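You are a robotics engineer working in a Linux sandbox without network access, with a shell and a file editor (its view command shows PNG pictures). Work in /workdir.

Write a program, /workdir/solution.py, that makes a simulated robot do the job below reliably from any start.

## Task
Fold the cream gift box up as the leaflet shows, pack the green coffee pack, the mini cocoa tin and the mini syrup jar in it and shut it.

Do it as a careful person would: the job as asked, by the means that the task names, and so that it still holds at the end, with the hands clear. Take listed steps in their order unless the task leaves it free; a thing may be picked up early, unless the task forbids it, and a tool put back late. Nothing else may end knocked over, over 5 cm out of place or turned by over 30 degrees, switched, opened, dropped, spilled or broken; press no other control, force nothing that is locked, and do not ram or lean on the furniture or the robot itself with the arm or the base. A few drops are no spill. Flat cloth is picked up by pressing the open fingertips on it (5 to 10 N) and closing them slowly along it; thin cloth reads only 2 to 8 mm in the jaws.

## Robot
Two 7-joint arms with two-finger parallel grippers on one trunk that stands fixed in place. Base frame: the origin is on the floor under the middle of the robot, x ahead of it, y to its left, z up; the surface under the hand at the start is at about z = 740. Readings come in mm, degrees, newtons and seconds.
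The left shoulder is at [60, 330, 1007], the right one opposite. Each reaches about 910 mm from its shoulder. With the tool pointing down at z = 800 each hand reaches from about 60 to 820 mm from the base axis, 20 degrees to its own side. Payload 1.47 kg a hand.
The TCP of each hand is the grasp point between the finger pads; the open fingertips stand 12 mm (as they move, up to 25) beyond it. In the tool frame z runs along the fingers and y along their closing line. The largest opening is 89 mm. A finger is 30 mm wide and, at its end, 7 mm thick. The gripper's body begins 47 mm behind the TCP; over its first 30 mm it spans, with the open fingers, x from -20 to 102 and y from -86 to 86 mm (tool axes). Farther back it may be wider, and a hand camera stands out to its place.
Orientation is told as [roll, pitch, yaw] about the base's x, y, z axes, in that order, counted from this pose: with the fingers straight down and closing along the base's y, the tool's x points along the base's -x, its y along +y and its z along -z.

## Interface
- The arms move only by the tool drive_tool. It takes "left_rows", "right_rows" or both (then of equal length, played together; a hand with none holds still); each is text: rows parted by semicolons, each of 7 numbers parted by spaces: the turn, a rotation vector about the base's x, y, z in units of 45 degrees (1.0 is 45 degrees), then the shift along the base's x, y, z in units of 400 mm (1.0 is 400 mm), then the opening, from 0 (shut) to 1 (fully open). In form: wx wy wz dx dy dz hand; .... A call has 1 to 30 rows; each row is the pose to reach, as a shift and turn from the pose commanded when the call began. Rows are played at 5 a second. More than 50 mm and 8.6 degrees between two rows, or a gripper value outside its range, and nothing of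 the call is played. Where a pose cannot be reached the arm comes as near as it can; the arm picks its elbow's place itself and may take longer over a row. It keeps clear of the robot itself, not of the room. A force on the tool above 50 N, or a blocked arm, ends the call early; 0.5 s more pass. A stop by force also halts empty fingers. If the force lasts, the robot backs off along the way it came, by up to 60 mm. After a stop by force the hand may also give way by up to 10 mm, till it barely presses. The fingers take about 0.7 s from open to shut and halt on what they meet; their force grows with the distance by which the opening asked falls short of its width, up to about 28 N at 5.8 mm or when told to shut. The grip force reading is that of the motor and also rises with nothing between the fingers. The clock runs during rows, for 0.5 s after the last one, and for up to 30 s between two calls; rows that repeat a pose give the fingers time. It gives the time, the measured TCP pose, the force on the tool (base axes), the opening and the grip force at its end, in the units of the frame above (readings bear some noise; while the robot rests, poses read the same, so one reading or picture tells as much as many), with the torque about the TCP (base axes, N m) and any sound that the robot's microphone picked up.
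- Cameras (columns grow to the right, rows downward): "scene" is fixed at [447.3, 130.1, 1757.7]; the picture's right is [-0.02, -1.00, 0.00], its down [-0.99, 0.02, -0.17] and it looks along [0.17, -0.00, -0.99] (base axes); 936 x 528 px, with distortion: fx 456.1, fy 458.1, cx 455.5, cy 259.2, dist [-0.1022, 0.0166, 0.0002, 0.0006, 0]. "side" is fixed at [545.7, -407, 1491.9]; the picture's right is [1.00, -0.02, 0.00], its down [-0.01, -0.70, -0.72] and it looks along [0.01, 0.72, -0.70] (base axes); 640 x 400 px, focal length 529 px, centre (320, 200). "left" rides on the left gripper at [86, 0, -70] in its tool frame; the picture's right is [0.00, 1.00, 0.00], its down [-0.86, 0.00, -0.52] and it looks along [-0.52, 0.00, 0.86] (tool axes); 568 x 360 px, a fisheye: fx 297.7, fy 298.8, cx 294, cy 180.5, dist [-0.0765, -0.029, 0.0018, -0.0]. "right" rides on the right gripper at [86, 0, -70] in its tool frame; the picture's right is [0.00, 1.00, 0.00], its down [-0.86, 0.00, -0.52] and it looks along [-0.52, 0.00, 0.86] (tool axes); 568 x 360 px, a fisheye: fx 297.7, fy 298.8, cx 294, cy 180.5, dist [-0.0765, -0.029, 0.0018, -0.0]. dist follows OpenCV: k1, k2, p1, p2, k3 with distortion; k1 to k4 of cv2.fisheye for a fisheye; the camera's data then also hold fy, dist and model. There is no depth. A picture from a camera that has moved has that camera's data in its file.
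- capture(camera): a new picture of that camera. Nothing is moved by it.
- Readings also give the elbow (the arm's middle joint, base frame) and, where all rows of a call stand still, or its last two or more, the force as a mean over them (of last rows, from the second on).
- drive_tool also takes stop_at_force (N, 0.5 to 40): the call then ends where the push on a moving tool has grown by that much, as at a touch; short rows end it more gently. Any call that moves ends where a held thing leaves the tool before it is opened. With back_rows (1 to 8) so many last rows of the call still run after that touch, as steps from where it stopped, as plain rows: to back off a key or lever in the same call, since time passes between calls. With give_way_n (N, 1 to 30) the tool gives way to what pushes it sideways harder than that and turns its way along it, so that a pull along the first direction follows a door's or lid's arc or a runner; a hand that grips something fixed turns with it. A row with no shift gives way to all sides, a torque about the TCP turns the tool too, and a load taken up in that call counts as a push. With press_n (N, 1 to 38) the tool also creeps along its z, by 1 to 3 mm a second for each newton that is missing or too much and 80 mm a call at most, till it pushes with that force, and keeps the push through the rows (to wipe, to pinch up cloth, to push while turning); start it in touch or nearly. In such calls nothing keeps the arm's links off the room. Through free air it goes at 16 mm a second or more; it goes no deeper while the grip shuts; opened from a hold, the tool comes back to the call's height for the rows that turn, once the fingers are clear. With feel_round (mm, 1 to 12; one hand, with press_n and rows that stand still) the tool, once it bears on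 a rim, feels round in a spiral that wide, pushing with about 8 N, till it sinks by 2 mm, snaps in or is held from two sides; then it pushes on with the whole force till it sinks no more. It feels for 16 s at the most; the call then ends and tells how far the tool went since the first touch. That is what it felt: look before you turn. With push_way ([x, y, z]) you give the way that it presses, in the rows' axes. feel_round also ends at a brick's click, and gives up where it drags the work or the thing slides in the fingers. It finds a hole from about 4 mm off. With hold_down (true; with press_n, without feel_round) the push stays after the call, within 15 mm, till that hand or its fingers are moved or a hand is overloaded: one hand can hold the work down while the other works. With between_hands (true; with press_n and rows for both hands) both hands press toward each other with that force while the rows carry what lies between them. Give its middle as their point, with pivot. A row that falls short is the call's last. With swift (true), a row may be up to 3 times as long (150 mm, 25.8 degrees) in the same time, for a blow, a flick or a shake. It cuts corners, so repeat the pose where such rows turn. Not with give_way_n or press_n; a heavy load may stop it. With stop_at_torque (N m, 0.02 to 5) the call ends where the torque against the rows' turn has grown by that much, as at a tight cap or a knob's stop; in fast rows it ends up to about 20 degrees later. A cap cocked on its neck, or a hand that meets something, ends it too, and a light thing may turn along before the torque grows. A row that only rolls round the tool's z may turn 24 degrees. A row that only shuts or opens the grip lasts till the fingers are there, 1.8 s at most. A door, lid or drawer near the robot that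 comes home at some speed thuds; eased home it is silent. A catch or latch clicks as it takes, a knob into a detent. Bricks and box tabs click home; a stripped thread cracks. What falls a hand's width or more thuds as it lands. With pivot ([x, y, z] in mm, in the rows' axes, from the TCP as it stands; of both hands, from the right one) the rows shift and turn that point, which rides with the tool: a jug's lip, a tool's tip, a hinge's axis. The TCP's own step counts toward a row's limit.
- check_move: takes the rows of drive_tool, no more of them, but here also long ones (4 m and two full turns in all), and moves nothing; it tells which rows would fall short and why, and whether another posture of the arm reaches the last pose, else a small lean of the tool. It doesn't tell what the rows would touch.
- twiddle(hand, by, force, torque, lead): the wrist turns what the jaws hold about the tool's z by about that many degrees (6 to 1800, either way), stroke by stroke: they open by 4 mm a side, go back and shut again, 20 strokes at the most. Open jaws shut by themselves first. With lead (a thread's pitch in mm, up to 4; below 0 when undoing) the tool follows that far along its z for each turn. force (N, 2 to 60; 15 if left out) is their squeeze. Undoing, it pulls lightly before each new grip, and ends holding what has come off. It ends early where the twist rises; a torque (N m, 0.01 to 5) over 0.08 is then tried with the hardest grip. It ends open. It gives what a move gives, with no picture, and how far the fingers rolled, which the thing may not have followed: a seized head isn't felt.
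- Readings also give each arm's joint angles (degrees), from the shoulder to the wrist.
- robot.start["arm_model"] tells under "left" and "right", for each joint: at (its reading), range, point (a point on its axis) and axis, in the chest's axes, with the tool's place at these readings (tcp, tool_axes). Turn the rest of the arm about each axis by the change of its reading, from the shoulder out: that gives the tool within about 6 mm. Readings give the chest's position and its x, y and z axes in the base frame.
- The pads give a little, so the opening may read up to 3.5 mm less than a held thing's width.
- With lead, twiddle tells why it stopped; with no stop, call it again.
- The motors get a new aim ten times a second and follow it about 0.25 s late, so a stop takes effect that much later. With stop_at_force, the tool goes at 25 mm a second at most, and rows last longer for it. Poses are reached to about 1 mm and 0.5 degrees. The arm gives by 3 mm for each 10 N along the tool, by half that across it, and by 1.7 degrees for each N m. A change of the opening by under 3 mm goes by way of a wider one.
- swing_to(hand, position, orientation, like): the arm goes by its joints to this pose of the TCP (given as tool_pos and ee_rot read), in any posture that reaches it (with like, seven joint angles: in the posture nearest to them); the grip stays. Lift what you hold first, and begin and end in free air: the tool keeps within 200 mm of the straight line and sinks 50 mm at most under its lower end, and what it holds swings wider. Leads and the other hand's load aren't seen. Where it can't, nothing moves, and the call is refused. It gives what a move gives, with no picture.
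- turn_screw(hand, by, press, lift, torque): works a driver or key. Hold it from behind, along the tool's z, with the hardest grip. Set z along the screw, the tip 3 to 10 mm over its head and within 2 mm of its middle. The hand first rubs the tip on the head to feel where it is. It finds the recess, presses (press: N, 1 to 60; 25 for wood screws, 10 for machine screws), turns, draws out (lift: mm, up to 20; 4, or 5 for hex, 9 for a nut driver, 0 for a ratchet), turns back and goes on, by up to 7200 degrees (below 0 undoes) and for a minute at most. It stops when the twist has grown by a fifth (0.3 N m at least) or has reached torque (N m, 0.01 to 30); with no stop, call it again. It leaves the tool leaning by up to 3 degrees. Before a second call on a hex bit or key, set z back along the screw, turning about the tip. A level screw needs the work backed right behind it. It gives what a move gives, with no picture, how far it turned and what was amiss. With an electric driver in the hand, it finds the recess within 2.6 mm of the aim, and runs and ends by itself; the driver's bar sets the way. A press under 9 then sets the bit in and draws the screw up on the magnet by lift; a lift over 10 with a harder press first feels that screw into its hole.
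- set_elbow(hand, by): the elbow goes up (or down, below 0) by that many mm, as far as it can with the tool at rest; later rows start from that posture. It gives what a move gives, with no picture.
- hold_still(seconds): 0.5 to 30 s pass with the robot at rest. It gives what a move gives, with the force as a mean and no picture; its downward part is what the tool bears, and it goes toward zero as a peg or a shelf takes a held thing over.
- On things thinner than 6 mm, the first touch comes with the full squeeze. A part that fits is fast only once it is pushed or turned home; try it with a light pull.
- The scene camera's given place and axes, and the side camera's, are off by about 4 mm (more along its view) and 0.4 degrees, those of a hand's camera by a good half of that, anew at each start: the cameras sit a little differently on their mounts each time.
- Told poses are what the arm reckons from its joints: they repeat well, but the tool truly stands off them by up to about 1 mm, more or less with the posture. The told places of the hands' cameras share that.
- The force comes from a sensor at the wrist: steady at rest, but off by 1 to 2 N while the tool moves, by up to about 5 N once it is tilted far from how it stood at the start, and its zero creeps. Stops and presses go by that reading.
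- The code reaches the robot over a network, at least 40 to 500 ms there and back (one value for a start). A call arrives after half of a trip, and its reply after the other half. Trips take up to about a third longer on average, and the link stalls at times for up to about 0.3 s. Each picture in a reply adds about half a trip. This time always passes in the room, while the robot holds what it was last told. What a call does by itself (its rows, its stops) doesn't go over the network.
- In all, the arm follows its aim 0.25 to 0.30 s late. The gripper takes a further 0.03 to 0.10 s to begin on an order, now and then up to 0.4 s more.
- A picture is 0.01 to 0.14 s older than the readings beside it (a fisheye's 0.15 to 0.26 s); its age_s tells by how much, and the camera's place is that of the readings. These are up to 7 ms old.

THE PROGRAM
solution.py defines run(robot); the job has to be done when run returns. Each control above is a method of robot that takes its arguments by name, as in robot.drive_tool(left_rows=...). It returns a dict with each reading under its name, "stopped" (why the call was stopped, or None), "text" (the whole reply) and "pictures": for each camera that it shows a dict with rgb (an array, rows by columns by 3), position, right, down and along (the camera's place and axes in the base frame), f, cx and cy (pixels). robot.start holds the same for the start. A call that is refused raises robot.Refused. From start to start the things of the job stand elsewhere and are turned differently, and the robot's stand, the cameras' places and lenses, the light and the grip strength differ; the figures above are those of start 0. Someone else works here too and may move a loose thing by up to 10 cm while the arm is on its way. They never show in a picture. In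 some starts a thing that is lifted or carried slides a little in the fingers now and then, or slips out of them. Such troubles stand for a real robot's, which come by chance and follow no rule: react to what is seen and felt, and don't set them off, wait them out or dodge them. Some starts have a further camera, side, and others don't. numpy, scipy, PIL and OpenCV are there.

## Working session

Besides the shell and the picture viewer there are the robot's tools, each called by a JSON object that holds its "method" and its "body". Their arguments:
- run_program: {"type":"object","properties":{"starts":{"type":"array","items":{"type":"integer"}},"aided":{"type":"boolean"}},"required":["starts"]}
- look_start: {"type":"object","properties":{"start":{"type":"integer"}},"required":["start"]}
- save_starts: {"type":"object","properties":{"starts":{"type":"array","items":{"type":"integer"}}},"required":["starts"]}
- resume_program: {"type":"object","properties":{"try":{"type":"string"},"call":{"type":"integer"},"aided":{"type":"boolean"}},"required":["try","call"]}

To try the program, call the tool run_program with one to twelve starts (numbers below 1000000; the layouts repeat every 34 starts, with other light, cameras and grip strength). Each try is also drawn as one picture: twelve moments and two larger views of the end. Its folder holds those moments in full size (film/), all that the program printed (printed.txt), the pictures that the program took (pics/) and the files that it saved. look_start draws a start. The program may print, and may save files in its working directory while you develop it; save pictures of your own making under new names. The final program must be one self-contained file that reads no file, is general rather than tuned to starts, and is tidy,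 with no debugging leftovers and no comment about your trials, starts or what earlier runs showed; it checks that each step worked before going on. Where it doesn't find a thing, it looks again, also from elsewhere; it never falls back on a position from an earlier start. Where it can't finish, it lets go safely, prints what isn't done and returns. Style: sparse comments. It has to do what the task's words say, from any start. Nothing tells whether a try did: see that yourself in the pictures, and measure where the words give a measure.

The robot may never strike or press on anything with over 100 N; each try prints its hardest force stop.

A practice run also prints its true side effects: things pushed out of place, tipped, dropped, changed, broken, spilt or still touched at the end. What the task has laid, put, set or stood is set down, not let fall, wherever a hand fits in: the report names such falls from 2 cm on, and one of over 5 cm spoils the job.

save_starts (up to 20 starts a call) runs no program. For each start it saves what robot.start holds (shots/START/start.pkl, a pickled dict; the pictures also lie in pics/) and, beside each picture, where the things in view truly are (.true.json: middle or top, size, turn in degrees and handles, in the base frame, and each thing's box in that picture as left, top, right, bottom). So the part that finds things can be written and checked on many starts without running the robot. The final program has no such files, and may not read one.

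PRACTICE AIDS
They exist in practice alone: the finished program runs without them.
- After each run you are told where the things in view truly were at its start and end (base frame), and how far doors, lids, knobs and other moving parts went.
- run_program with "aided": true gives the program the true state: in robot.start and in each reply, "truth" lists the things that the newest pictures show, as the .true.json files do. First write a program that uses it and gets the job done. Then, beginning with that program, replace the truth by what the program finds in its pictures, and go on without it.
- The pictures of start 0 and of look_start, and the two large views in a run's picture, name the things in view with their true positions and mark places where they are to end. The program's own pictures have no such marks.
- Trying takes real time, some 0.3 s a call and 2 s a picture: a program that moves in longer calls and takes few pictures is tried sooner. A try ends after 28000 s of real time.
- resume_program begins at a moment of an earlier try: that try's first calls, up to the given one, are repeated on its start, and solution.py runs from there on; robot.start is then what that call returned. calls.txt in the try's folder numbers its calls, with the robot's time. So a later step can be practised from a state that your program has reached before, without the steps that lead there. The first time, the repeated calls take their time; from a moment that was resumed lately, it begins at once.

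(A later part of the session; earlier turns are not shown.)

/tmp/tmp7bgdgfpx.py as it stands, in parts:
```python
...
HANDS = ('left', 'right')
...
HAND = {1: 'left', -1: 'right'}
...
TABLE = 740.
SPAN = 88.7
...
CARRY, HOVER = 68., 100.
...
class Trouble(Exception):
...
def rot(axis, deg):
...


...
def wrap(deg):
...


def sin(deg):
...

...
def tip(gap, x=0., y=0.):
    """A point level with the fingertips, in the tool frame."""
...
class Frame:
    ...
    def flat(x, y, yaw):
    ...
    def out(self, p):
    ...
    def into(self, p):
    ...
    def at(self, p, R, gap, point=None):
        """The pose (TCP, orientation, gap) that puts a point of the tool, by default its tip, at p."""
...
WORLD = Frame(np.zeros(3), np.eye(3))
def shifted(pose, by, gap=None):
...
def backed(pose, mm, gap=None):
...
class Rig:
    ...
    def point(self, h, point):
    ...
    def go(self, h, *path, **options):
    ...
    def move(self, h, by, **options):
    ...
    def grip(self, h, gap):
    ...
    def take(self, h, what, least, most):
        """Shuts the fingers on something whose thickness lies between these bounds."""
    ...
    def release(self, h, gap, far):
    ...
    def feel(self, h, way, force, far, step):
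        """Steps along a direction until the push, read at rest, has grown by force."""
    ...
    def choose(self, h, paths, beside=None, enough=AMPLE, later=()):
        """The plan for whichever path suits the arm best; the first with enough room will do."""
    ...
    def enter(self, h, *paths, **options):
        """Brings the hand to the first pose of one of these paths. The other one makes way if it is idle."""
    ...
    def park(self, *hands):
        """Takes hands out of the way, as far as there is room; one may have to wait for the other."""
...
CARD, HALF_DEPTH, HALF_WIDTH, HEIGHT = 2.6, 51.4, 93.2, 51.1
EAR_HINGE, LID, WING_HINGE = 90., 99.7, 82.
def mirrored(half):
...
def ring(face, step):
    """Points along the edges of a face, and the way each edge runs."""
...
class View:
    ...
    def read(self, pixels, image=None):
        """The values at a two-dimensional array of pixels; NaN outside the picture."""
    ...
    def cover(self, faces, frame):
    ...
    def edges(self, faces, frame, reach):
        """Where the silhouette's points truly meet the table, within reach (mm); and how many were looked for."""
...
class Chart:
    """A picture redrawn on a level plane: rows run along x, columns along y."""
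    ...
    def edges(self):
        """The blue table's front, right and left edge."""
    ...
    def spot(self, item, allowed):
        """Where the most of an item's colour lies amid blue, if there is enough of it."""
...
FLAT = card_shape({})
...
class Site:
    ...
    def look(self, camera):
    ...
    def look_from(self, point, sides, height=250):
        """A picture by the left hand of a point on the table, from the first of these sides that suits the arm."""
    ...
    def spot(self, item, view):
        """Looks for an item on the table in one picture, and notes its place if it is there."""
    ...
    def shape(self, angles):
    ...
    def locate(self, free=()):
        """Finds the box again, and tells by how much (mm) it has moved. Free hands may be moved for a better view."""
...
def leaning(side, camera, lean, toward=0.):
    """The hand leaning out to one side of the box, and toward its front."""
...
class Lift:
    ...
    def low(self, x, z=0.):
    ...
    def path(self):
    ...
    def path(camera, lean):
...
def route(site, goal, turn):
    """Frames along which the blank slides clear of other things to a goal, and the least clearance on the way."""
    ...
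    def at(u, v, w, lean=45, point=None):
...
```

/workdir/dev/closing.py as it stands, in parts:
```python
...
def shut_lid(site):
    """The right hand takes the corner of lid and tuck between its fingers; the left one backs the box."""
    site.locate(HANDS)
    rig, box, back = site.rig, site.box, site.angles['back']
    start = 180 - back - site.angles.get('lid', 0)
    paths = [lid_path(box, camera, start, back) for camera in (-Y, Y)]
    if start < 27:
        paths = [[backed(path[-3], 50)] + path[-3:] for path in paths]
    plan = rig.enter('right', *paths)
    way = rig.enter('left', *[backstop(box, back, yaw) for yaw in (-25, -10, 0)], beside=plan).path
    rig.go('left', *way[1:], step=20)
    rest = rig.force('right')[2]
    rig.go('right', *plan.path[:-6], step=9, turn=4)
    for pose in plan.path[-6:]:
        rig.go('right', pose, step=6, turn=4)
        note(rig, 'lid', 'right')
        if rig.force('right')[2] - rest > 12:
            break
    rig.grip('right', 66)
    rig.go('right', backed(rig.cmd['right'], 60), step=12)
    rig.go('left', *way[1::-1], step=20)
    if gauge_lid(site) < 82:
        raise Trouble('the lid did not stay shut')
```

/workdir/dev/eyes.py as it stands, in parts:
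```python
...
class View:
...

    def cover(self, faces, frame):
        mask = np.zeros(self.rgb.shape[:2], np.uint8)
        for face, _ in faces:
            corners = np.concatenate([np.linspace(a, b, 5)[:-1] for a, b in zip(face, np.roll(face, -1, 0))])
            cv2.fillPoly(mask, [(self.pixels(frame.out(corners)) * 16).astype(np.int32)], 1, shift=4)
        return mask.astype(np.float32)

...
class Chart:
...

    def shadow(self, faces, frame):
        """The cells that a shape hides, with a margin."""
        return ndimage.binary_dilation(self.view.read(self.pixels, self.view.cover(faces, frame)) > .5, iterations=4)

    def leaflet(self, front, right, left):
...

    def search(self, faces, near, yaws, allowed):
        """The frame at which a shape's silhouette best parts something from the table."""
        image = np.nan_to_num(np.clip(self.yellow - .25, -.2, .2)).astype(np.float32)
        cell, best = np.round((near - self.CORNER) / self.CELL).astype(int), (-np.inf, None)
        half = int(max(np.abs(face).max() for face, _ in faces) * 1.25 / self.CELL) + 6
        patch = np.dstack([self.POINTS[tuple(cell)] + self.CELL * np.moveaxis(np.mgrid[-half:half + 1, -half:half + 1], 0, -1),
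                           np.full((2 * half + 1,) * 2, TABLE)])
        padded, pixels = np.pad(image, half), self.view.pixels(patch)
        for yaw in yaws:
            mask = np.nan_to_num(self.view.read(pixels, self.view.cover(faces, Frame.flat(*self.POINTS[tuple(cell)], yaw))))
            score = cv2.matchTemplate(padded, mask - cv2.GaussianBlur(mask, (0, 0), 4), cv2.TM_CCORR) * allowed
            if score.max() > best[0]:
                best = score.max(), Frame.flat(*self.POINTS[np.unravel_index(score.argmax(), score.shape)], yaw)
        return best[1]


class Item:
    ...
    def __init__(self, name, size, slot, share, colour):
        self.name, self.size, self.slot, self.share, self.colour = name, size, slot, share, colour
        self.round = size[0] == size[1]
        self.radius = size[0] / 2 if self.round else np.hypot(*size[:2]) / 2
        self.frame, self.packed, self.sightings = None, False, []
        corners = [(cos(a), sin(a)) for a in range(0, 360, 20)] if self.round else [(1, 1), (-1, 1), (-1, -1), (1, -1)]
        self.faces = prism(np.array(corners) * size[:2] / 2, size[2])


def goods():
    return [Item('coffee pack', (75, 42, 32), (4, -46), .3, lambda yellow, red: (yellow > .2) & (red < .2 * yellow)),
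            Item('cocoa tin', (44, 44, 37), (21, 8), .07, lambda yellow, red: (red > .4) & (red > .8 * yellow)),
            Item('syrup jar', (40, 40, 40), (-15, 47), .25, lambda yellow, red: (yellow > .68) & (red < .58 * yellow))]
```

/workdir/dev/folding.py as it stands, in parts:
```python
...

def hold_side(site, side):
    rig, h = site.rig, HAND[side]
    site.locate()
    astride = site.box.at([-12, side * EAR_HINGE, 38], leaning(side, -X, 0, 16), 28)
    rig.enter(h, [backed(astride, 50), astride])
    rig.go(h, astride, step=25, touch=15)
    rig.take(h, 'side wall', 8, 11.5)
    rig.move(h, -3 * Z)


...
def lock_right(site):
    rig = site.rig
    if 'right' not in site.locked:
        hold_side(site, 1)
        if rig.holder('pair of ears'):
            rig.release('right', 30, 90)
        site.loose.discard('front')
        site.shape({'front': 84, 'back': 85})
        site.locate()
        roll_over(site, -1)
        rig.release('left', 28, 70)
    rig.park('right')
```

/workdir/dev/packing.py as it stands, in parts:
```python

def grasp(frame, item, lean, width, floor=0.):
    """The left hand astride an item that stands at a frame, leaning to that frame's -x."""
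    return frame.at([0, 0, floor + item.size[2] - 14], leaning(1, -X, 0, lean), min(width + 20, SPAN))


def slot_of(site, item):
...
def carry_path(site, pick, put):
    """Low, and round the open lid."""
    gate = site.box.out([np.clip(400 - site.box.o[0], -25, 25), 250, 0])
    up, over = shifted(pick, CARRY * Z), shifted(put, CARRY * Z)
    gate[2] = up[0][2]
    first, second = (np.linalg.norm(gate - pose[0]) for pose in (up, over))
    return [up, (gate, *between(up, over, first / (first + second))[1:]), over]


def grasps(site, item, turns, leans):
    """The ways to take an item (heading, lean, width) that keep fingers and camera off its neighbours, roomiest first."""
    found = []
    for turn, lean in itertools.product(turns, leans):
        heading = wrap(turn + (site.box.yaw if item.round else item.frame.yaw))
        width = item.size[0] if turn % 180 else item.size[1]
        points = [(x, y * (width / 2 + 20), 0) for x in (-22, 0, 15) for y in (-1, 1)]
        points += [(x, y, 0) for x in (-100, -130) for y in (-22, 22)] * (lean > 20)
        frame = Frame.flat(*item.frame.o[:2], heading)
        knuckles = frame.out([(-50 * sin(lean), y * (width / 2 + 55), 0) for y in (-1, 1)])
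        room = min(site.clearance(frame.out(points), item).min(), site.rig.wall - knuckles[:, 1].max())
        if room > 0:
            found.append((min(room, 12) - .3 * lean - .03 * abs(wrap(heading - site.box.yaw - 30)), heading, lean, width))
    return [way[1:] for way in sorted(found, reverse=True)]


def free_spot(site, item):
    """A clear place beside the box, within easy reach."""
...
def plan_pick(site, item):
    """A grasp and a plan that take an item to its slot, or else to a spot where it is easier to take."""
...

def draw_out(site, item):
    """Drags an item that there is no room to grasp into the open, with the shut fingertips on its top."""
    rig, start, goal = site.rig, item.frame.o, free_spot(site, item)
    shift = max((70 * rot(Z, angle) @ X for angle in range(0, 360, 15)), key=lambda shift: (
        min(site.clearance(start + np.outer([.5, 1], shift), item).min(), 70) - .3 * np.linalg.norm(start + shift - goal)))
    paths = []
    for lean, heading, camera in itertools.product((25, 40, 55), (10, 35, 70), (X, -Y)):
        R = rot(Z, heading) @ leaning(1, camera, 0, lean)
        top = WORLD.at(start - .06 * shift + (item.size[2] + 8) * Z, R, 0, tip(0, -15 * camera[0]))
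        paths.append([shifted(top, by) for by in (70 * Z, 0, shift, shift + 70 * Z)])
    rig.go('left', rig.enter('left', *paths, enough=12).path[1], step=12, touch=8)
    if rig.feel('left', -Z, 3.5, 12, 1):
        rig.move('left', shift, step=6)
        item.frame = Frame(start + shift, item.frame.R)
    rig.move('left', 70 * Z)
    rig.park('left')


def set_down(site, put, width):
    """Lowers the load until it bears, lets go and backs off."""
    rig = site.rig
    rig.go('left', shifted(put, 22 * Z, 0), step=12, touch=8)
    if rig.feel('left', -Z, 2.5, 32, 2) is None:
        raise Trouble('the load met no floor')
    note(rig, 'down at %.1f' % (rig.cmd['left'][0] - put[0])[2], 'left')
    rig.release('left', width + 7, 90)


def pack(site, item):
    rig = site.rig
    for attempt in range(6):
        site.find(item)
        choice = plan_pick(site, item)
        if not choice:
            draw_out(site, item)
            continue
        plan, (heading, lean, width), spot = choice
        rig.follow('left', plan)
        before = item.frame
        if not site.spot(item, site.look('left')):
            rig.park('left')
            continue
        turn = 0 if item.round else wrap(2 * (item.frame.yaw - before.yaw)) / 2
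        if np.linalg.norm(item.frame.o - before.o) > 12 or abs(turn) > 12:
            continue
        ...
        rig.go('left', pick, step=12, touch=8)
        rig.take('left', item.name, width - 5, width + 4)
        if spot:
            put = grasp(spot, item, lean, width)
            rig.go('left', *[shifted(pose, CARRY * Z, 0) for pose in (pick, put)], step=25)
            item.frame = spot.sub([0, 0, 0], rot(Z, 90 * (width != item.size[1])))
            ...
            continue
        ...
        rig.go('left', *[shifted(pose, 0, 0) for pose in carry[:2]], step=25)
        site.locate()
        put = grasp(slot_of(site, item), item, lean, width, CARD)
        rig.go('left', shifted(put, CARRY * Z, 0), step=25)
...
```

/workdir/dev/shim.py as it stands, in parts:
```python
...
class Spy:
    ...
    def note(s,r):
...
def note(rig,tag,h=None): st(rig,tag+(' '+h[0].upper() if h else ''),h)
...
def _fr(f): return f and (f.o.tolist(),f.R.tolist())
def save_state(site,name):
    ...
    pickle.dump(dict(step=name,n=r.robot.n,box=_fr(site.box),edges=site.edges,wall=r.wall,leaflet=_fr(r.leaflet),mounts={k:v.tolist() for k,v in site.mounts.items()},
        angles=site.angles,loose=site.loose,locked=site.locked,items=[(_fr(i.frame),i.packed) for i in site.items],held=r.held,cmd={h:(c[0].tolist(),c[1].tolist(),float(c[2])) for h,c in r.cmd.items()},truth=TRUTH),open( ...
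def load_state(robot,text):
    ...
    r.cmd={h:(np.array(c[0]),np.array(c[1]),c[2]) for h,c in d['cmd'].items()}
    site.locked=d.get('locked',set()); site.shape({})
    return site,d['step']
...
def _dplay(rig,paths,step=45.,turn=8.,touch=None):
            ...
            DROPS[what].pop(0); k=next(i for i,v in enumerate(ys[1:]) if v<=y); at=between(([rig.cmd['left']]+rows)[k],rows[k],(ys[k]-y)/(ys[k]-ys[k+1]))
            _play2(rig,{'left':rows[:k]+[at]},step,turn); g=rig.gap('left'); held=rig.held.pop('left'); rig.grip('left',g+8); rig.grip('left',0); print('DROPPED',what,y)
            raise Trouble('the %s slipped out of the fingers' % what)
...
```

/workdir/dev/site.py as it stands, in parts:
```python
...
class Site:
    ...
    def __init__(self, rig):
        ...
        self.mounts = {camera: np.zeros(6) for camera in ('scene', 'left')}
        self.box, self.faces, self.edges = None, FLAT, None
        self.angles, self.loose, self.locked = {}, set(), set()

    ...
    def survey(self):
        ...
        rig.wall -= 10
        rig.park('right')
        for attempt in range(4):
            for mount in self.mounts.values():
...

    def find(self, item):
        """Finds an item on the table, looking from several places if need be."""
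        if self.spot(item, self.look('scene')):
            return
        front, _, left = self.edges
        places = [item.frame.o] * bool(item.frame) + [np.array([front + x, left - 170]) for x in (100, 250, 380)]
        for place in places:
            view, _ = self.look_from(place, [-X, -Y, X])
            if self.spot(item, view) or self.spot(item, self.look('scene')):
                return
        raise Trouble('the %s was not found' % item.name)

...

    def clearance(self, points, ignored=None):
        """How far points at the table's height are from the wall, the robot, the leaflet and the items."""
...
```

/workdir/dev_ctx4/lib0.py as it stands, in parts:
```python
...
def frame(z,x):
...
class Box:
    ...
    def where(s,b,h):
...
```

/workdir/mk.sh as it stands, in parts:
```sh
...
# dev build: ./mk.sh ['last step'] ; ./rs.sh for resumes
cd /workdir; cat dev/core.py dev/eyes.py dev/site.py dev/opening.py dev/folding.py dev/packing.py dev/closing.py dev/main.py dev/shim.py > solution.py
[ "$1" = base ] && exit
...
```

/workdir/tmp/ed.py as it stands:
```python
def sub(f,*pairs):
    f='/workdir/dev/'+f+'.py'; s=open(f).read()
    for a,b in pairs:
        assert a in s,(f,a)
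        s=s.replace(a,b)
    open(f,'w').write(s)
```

View /workdir/tmp/a.png

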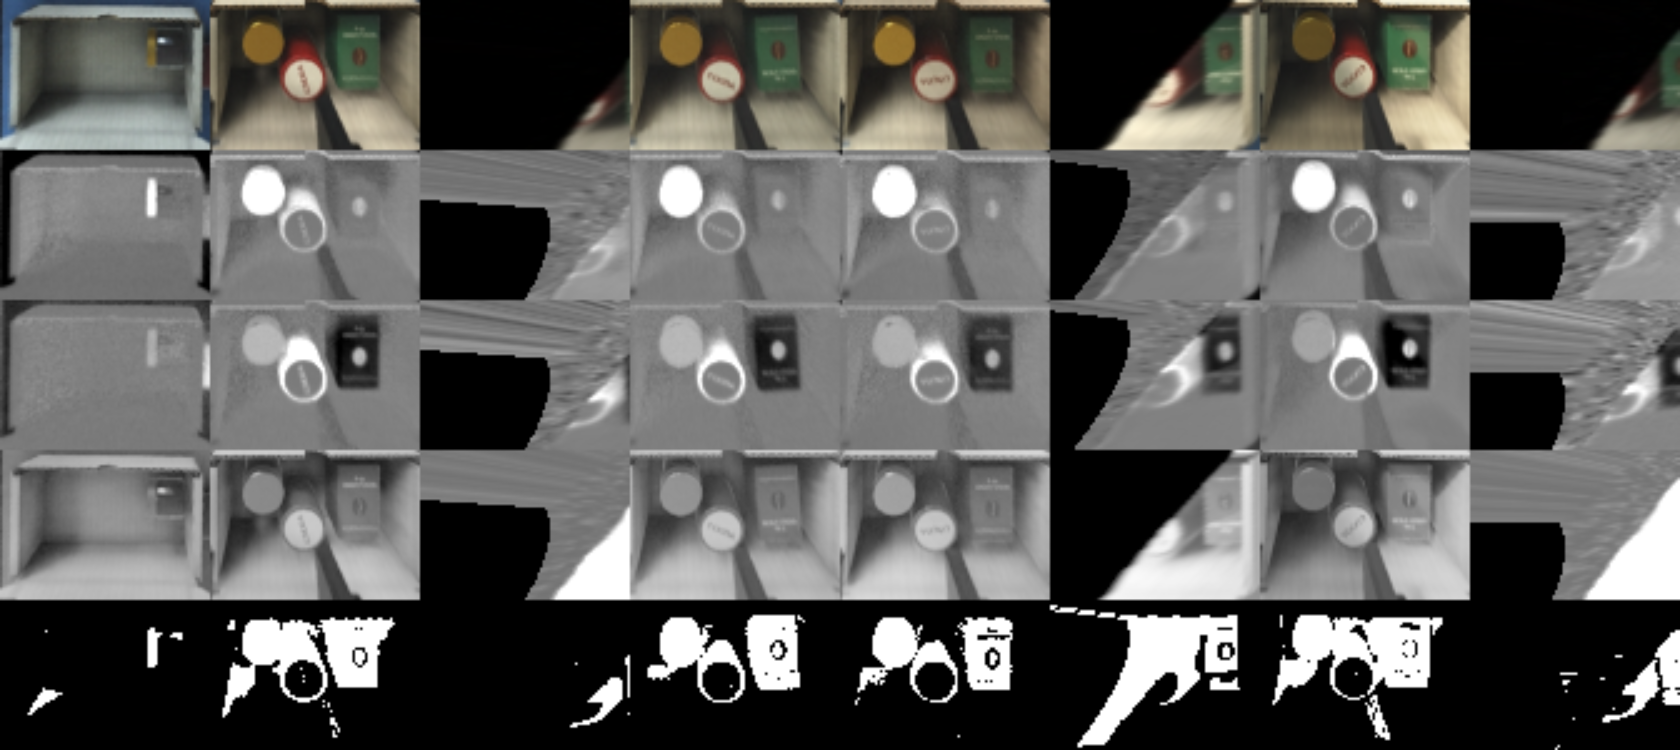

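```bash
cd /workdir; cp -r dev dev_ctx11; python3 - <<'E'
import sys,re; sys.path.insert(0,'tmp')
from ed import sub
sub('eyes',("(44, 44, 37), (21, 8)","(44, 44, 37), (22, 8)"),("(40, 40, 40), (-15, 47), .25","(40, 40, 40), (-15, 43), .12"),
('''    def search(self, faces, near, yaws, allowed):
        """The frame at which a shape's silhouette best parts something from the table."""
        image = np.nan_to_num(np.clip(self.yellow - .25, -.2, .2)).astype(np.float32)
''','''    def tint(self, item, card):
        """Where an item's colour shows amid card, if there is enough of it. What is dark counts a little too."""
        level = np.log(self.rgb.mean(-1) + 6)
        yellow, red, level = (k - np.nanmedian(k[card]) for k in (self.yellow, self.red, level))
        colour = item.colour(yellow + .45, red + .28) & card
        return np.where(card, colour - .4 * level, 0) if colour.sum() > 20 else None

    def search(self, faces, near, yaws, allowed, image=None):
        """The frame at which a shape's silhouette best parts something from the table, or an image's high from its low."""
        image = np.nan_to_num(np.clip(self.yellow - .25, -.2, .2) if image is None else image).astype(np.float32)
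'''),
('''    def shadow(self, faces, frame):
        """The cells that a shape hides, with a margin."""
        return ndimage.binary_dilation(self.view.read(self.pixels, self.view.cover(faces, frame)) > .5, iterations=4)
''','''    def cover(self, faces, frame):
        return self.view.read(self.pixels, self.view.cover(faces, frame)) > .5

    def shadow(self, faces, frame, margin=4):
        return ndimage.binary_dilation(self.cover(faces, frame), iterations=margin)
'''),
("self.frame, self.packed, self.sightings = None, False, []","self.frame, self.packed, self.dropped, self.sightings = None, False, False, []"))
sub('site',
("        self.box, self.faces, self.edges = None, FLAT, None\n","        self.box, self.home, self.faces, self.edges = None, None, FLAT, None\n"),
('''    def find(self, item):
        """Finds an item on the table, looking from several places if need be."""
        if self.spot(item, self.look('scene')):
            return
        front, _, left = self.edges
        places = [item.frame.o] * bool(item.frame) + [np.array([front + x, left - 170]) for x in (100, 250, 380)]
        for place in places:
            view, _ = self.look_from(place, [-X, -Y, X])
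            if self.spot(item, view) or self.spot(item, self.look('scene')):
                return
''','''    def spot_close(self, item, view):
        """Looks for an item in a picture by the hand: on the table and, if it was dropped, in the box too."""
        if self.spot(item, view):
            return True
        chart = Chart(view)
        mouth = [(np.array([(x, y, 54) for x, y in mirrored([(-50, 84), (50, 84)])], float), True)]
        card = chart.cover(mouth, self.box)
        for other in self.items:
            if other.packed:
                card &= ~chart.shadow(other.faces, other.frame, 1)
        image = chart.tint(item, card) if item.dropped and card.sum() > 500 else None
        if image is None:
            return False
        floor = self.from_box(np.dstack([chart.POINTS, np.zeros(card.shape)])) < -15
        item.frame = chart.search(item.faces, self.box.o[:2], [0] if item.round else range(0, 180, 5), floor, image)
        note(self.rig, 'in box %s %s %.0f' % (item.name, self.box.into(item.frame.o), item.frame.yaw))
        return True

    def find(self, item):
        """Finds an item, looking from several places if need be."""
        if self.spot(item, self.look('scene')):
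            return
        front, _, left = self.edges
        places = [self.box.out([80, y, 0]) for y in (30, 130)] * item.dropped + [item.frame.o] * bool(item.frame)
        for place in places + [np.array([front + x, left - 170]) for x in (100, 250, 380)]:
            view, _ = self.look_from(place, [-X, -Y, X])
            if self.spot_close(item, view) or self.spot(item, self.look('scene')):
                return
'''),
('''    def clearance(self, points, ignored=None):''','''    def from_box(self, points):
        """How far points are outside the walls of the box, seen from above."""
        return (np.abs(self.box.into(points)[..., :2]) - [HALF_DEPTH + 4, HALF_WIDTH + 2]).max(-1)

    def hand_room(self, poses):
        """How far the hand, with the space between its fingers, stays from the edges of the box at these poses."""
        points, least = self.box.out(np.concatenate([ring(face, 6)[0] for face, _ in self.faces])), np.inf
        for p, R, gap in poses:
            x, y, z = ((points - p) @ R).T
            back = tip(gap)[2] - z
            wide = gap / 2 + np.interp(back, [10, 11, 40, 55, 70], [7, 13, 13, 22, 52])
            deep = np.where(back < 58, np.abs(x) - 15, np.abs(x - 40) - 70)
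            least = min(least, np.maximum.reduce([np.abs(y) - wide, deep, -back]).min())
        return least

    def clearance(self, points, ignored=None):'''))
s=open('dev/packing.py').read()
a=s.index('def draw_out'); b=s.index('def set_down')
s=s[:a]+'''def way_out(site, item):
    """The shift that takes an item on the table into the open, or one in the box toward its slot."""
    start = item.frame.o
    if site.from_box(start) < 0:
        return (slot_of(site, item) if item.round else site.box).o - start
    goal = free_spot(site, item)

    def worth(shift):
        points = start + np.outer([.5, 1], shift)
        room = np.min([site.clearance(points, item), site.from_box(points), points[:, 0] - site.edges[0]])
        return min(room, 70) - .3 * np.linalg.norm(points[1] - goal)

    return max((70 * rot(Z, angle) @ X for angle in range(0, 360, 15)), key=worth)


def drag(site, item):
    """Drags an item that there is no room to grasp, with the shut fingertips on its top."""
    rig, start, shift = site.rig, item.frame.o, way_out(site, item)
    paths = []
    for lean, heading, camera in [(8, 0, -X), *itertools.product((25, 40, 55), (10, 35, 70, -35, -70), (X, -Y))]:
        R = rot(Z, site.box.yaw + heading) @ leaning(1, camera, 0, lean)
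        top = WORLD.at(start - .06 * shift + item.size[2] * Z, R, 0, tip(0, -15 * camera[0] * (lean > 20)))
        paths.append([shifted(top, by) for by in (65 * Z, 0, shift, shift + 80 * Z)])
    rooms = [min(site.hand_room(path), 2) for path in paths]
    rig.enter('left', *[path for path, room in zip(paths, rooms) if room > max(rooms) - 2], enough=12)
    if rig.feel('left', -Z, 3, 70, 1.5):
        note(rig, 'on top at %.0f' % (rig.point('left', tip(0))[2] - TABLE), 'left')
        rig.move('left', shift, step=6)
        note(rig, 'dragged', 'left')
        item.frame = Frame(start + shift, item.frame.R)
    rig.move('left', 80 * Z)
    rig.park('left')
    site.locate()


'''+s[b:]
open('dev/packing.py','w').write(s)
sub('packing',
('''    return frame.at([0, 0, floor + item.size[2] - 14], leaning(1, -X, 0, lean), min(width + 20, SPAN))
''','''    height = 18 if item.dropped else item.size[2] - 14
    return frame.at([0, 0, floor + height], leaning(1, -X, 0, lean), min(width + 20, SPAN))
'''),
('''leaning to that frame's -x."""''','''leaning to that frame's -x. One that fell may lie on its side."""'''),
('''    gate = site.box.out([np.clip(400 - site.box.o[0], -25, 25), 250, 0])
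    up, over = shifted(pick, CARRY * Z), shifted(put, CARRY * Z)
''','''    up, over = shifted(pick, CARRY * Z), shifted(put, CARRY * Z)
    u, v, _ = site.box.into(up[0])
    if u < 25 and v < 200:
        return [up, up, over]
    gate = site.box.out([np.clip(400 - site.box.o[0], -25, 25), 250, 0])
'''),
('''        if room > 0:
''','''        if room > 0 and site.hand_room([shifted(grasp(frame, item, lean, width), up * Z) for up in (0, 50, HOVER)]) > 2:
'''),
('''def set_down(site, put, width):
    """Lowers the load until it bears, lets go and backs off."""
    rig = site.rig
''','''def set_down(site, item, put):
    """Lowers an item until it bears, lets go and backs off."""
    rig = site.rig
'''),
('''    rig.release('left', width + 7, 90)
''','''    rig.release('left', rig.gap('left') + 7.5, 90)
    item.dropped = False
'''),
('''    rig = site.rig
    for attempt in range(6):
        site.find(item)
        choice = plan_pick(site, item)
        if not choice:
            draw_out(site, item)
            continue
''','''    rig = site.rig
    set_straight(site)
    for attempt in range(8):
        site.find(item)
        slot = slot_of(site, item)
        if np.linalg.norm(item.frame.o - slot.o) < 7 and (item.round or abs(sin(item.frame.yaw - slot.yaw)) < .15):
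            break
        choice = not (item.round and site.from_box(item.frame.o) < 0) and plan_pick(site, item)
        if not choice:
            drag(site, item)
            continue
'''),
("if not site.spot(item, site.look('left')):","if not site.spot_close(item, site.look('left')):"),
('''        rig.take('left', item.name, width - 5, width + 4)
        if spot:
            put = grasp(spot, item, lean, width)
''','''        put = grasp(spot or slot, item, lean, width)
        rig.take('left', item.name, (min(item.size) if item.dropped else width) - 5, width + 4)
        item.dropped = True
        if spot:
'''),
('''            set_down(site, put, width)
            continue
        carry = carry_path(site, pick, grasp(slot_of(site, item), item, lean, width, CARD))
        rig.go('left', *[shifted(pose, 0, 0) for pose in carry[:2]], step=25)
        site.locate()
        put = grasp(slot_of(site, item), item, lean, width, CARD)
        rig.go('left', shifted(put, CARRY * Z, 0), step=25)
        set_down(site, put, width)
        item.packed = True
        return
    raise Trouble('the %s could not be taken' % item.name)
''','''            set_down(site, item, put)
            continue
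        rig.go('left', *[shifted(pose, 0, 0) for pose in carry_path(site, pick, put)[:2]], step=25)
        site.locate()
        item.frame = slot_of(site, item)
        put = item.frame.at(slot.into(put[0]) + CARD * Z, slot.R.T @ put[1], 0, np.zeros(3))
        rig.go('left', shifted(put, CARRY * Z), step=25)
        set_down(site, item, put)
        break
    else:
        raise Trouble('the %s could not be put in its place' % item.name)
    item.packed = True
'''),
("def grasp(frame, item, lean, width, floor=0.):","def grasp(frame, item, lean, width):"),("[0, 0, floor + height]","[0, 0, height]"))
sub('folding',
('''def hold_side(site, side):
    rig, h = site.rig, HAND[side]
    site.locate()
    astride = site.box.at([-12, side * EAR_HINGE, 38], leaning(side, -X, 0, 16), 28)
    rig.enter(h, [backed(astride, 50), astride])
    rig.go(h, astride, step=25, touch=15)
    rig.take(h, 'side wall', 8, 11.5)
    rig.move(h, -3 * Z)
''','''def side_grip(box, side, gap=0.):
    return box.at([-12, side * EAR_HINGE, 38], leaning(side, -X, 0, 16), gap)


def hold_side(site, side, later=()):
    rig, h = site.rig, HAND[side]
    astride = side_grip(site.box, side, 28)
    rig.enter(h, [backed(astride, 50), astride, *later])
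    rig.go(h, astride, step=25, touch=15)
    rig.take(h, 'side wall', 8, 11.5)
    rig.move(h, -3 * Z)


def set_straight(site, free=()):
    """Finds the box. If it has been moved from its place, a hand slides it back by a side wall."""
    rig, home = site.rig, site.home
    site.locate(free)
    turn = wrap(home.yaw - site.box.yaw)
    if site.angles.get('lid', 0) > 15 or np.linalg.norm(site.box.o - home.o) < 25 and abs(turn) < 8:
        return
    rig.park(*HANDS)
    site.locate(HANDS)
    frames = [site.box] + route(site, home, turn)[0]
    slides = {side: [shifted(side_grip(frame, side), -2 * Z) for frame in frames] for side in HAND}
    side = max(HAND, key=lambda side: rig.choose(HAND[side], [[backed(slides[side][0], 50)] + slides[side]]).score)
    hold_side(site, side, slides[side])
    rig.go(HAND[side], *slides[side], step=12, turn=4)
    site.place(home)
    rig.release(HAND[side], 24, 60)
    rig.park(HAND[side])
    site.locate(HANDS)
'''),
('''    if 'right' not in site.locked:
        hold_side(site, 1)
''','''    if 'right' not in site.locked:
        site.locate()
        hold_side(site, 1)
'''),
('''    rig.park('right')
''','''    site.home = Frame.flat(*site.box.o[:2], 0)
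    rig.park('right')
'''))
sub('closing',
('''    hold_side(site, 1)
    rig, box''','''    set_straight(site)
    hold_side(site, 1)
    rig, box'''),
('''    site.locate()
    rig, h, other = site.rig, HAND[side], HAND[-side]''','''    set_straight(site)
    rig, h, other = site.rig, HAND[side], HAND[-side]'''),
('''    site.locate(HANDS)
    rig, box, back''','''    set_straight(site, HANDS)
    rig, box, back'''))
sub('shim',("    site.locked=d.get('locked',set()); site.shape({})","    site.locked=d.get('locked',set()); site.shape({}); site.home=fr(d.get('home')) or site.box"),
("angles=site.angles,loose","home=_fr(site.home),angles=site.angles,loose"),
("held=rig.held.pop('left'); rig.grip('left',g+8); rig.grip('left',0); print","held=rig.held.pop('left'); rig.grip('left',g+10); rig.move('left',60*Z); rig.grip('left',0); print"))
E
sed -n '/^def pack/,$p' dev/packing.py
```

```text
def pack(site, item):
    rig = site.rig
    set_straight(site)
    for attempt in range(8):
        site.find(item)
        slot = slot_of(site, item)
        if np.linalg.norm(item.frame.o - slot.o) < 7 and (item.round or abs(sin(item.frame.yaw - slot.yaw)) < .15):
            break
        choice = not (item.round and site.from_box(item.frame.o) < 0) and plan_pick(site, item)
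        if not choice:
            drag(site, item)
            continue
        plan, (heading, lean, width), spot = choice
        rig.follow('left', plan)
        before = item.frame
        if not site.spot_close(item, site.look('left')):
            rig.park('left')
            continue
        turn = 0 if item.round else wrap(2 * (item.frame.yaw - before.yaw)) / 2
        if np.linalg.norm(item.frame.o - before.o) > 12 or abs(turn) > 12:
            continue
        pick = grasp(Frame.flat(*item.frame.o[:2], heading + turn), item, lean, width)
        rig.go('left', shifted(pick, 50 * Z), step=25)
        rig.go('left', pick, step=12, touch=8)
        put = grasp(spot or slot, item, lean, width)
        rig.take('left', item.name, (min(item.size) if item.dropped else width) - 5, width + 4)
        item.dropped = True
        if spot:
            rig.go('left', *[shifted(pose, CARRY * Z, 0) for pose in (pick, put)], step=25)
            item.frame = spot.sub([0, 0, 0], rot(Z, 90 * (width != item.size[1])))
            set_down(site, item, put)
            continue
        rig.go('left', *[shifted(pose, 0, 0) for pose in carry_path(site, pick, put)[:2]], step=25)
        site.locate()
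        item.frame = slot_of(site, item)
        put = item.frame.at(slot.into(put[0]) + CARD * Z, slot.R.T @ put[1], 0, np.zeros(3))
        rig.go('left', shifted(put, CARRY * Z), step=25)
        set_down(site, item, put)
        break
    else:
        raise Trouble('the %s could not be put in its place' % item.name)
    item.packed = True
```

```bash
cd /workdir && wc -l dev/*.py && cat dev/packing.py
```

```text
  122 dev/closing.py
  493 dev/core.py
  253 dev/eyes.py
  243 dev/folding.py
   56 dev/main.py
  290 dev/opening.py
  155 dev/packing.py
   99 dev/shim.py
  201 dev/site.py
 1912 total


def grasp(frame, item, lean, width):
    """The left hand astride an item that stands at a frame, leaning to that frame's -x. One that fell may lie on its side."""
    height = 18 if item.dropped else item.size[2] - 14
    return frame.at([0, 0, height], leaning(1, -X, 0, lean), min(width + 20, SPAN))


def slot_of(site, item):
    return site.box.sub([*item.slot, 0])


def carry_path(site, pick, put):
    """Low, and round the open lid."""
    up, over = shifted(pick, CARRY * Z), shifted(put, CARRY * Z)
    u, v, _ = site.box.into(up[0])
    if u < 25 and v < 200:
        return [up, up, over]
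    gate = site.box.out([np.clip(400 - site.box.o[0], -25, 25), 250, 0])
    gate[2] = up[0][2]
    first, second = (np.linalg.norm(gate - pose[0]) for pose in (up, over))
    return [up, (gate, *between(up, over, first / (first + second))[1:]), over]


def grasps(site, item, turns, leans):
    """The ways to take an item (heading, lean, width) that keep fingers and camera off its neighbours, roomiest first."""
    found = []
    for turn, lean in itertools.product(turns, leans):
        heading = wrap(turn + (site.box.yaw if item.round else item.frame.yaw))
        width = item.size[0] if turn % 180 else item.size[1]
        points = [(x, y * (width / 2 + 20), 0) for x in (-22, 0, 15) for y in (-1, 1)]
        points += [(x, y, 0) for x in (-100, -130) for y in (-22, 22)] * (lean > 20)
        frame = Frame.flat(*item.frame.o[:2], heading)
        knuckles = frame.out([(-50 * sin(lean), y * (width / 2 + 55), 0) for y in (-1, 1)])
        room = min(site.clearance(frame.out(points), item).min(), site.rig.wall - knuckles[:, 1].max())
        if room > 0 and site.hand_room([shifted(grasp(frame, item, lean, width), up * Z) for up in (0, 50, HOVER)]) > 2:
            found.append((min(room, 12) - .3 * lean - .03 * abs(wrap(heading - site.box.yaw - 30)), heading, lean, width))
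    return [way[1:] for way in sorted(found, reverse=True)]


def free_spot(site, item):
    """A clear place beside the box, within easy reach."""
    spots = [site.box.out([x, y, 0]) for x in range(-40, 161, 20) for y in range(220, 341, 20)]
    return max((spot for spot in spots if spot[0] > site.edges[0] + 50),
               key=lambda spot: min(site.clearance(spot, item), 95) - .1 * np.linalg.norm(spot - site.box.out([0, 260, 0])))


def plan_pick(site, item):
    """A grasp and a plan that take an item to its slot, or else to a spot where it is easier to take."""
    options = []
    for direct in (True, False):
        turns = range(0, 360, 30) if item.round else range(0, 360, 180 if direct else 90)
        ways, paths = grasps(site, item, turns, (16, 26) if direct else (5, 16, 28, 40))[:8], []
        spots = [None if direct else Frame.flat(*free_spot(site, item)[:2], 0 if width == item.size[1] else 80) for _, _, width in ways]
        for (heading, lean, width), spot in zip(ways, spots):
            pick = grasp(Frame.flat(*item.frame.o[:2], heading), item, lean, width)
            put = grasp(spot or slot_of(site, item), item, lean, width)
            carry = carry_path(site, pick, put) if direct else [shifted(pose, CARRY * Z) for pose in (pick, put)]
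            paths.append([shifted(pick, HOVER * Z), pick, *carry, put])
        if paths:
            plan = site.rig.choose('left', paths, enough=12)
            options.append((min(plan.least, 12) + 4 * direct, plan, ways[plan.number], spots[plan.number]))
            if plan.least > 8:
                break
    return max((option for option in options if option[1].least >= 2), key=lambda option: option[0], default=[0])[1:]


def way_out(site, item):
    """The shift that takes an item on the table into the open, or one in the box toward its slot."""
    start = item.frame.o
    if site.from_box(start) < 0:
        return (slot_of(site, item) if item.round else site.box).o - start
    goal = free_spot(site, item)

    def worth(shift):
        points = start + np.outer([.5, 1], shift)
        room = np.min([site.clearance(points, item), site.from_box(points), points[:, 0] - site.edges[0]])
        return min(room, 70) - .3 * np.linalg.norm(points[1] - goal)

    return max((70 * rot(Z, angle) @ X for angle in range(0, 360, 15)), key=worth)


def drag(site, item):
    """Drags an item that there is no room to grasp, with the shut fingertips on its top."""
    rig, start, shift = site.rig, item.frame.o, way_out(site, item)
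    paths = []
    for lean, heading, camera in [(8, 0, -X), *itertools.product((25, 40, 55), (10, 35, 70, -35, -70), (X, -Y))]:
        R = rot(Z, site.box.yaw + heading) @ leaning(1, camera, 0, lean)
        top = WORLD.at(start - .06 * shift + item.size[2] * Z, R, 0, tip(0, -15 * camera[0] * (lean > 20)))
        paths.append([shifted(top, by) for by in (65 * Z, 0, shift, shift + 80 * Z)])
    rooms = [min(site.hand_room(path), 2) for path in paths]
    rig.enter('left', *[path for path, room in zip(paths, rooms) if room > max(rooms) - 2], enough=12)
    if rig.feel('left', -Z, 3, 70, 1.5):
        note(rig, 'on top at %.0f' % (rig.point('left', tip(0))[2] - TABLE), 'left')
        rig.move('left', shift, step=6)
        note(rig, 'dragged', 'left')
        item.frame = Frame(start + shift, item.frame.R)
    rig.move('left', 80 * Z)
    rig.park('left')
    site.locate()


def set_down(site, item, put):
    """Lowers an item until it bears, lets go and backs off."""
    rig = site.rig
    rig.go('left', shifted(put, 22 * Z, 0), step=12, touch=8)
    if rig.feel('left', -Z, 2.5, 32, 2) is None:
        raise Trouble('the load met no floor')
    note(rig, 'down at %.1f' % (rig.cmd['left'][0] - put[0])[2], 'left')
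    rig.release('left', rig.gap('left') + 7.5, 90)
    item.dropped = False


def pack(site, item):
    rig = site.rig
    set_straight(site)
    for attempt in range(8):
        site.find(item)
        slot = slot_of(site, item)
        if np.linalg.norm(item.frame.o - slot.o) < 7 and (item.round or abs(sin(item.frame.yaw - slot.yaw)) < .15):
            break
        choice = not (item.round and site.from_box(item.frame.o) < 0) and plan_pick(site, item)
        if not choice:
            drag(site, item)
            continue
        plan, (heading, lean, width), spot = choice
        rig.follow('left', plan)
        before = item.frame
        if not site.spot_close(item, site.look('left')):
            rig.park('left')
            continue
        turn = 0 if item.round else wrap(2 * (item.frame.yaw - before.yaw)) / 2
        if np.linalg.norm(item.frame.o - before.o) > 12 or abs(turn) > 12:
            continue
        pick = grasp(Frame.flat(*item.frame.o[:2], heading + turn), item, lean, width)
        rig.go('left', shifted(pick, 50 * Z), step=25)
        rig.go('left', pick, step=12, touch=8)
        put = grasp(spot or slot, item, lean, width)
        rig.take('left', item.name, (min(item.size) if item.dropped else width) - 5, width + 4)
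        item.dropped = True
        if spot:
            rig.go('left', *[shifted(pose, CARRY * Z, 0) for pose in (pick, put)], step=25)
            item.frame = spot.sub([0, 0, 0], rot(Z, 90 * (width != item.size[1])))
            set_down(site, item, put)
            continue
        rig.go('left', *[shifted(pose, 0, 0) for pose in carry_path(site, pick, put)[:2]], step=25)
        site.locate()
        item.frame = slot_of(site, item)
        put = item.frame.at(slot.into(put[0]) + CARD * Z, slot.R.T @ put[1], 0, np.zeros(3))
        rig.go('left', shifted(put, CARRY * Z), step=25)
        set_down(site, item, put)
        break
    else:
        raise Trouble('the %s could not be put in its place' % item.name)
    item.packed = True
```

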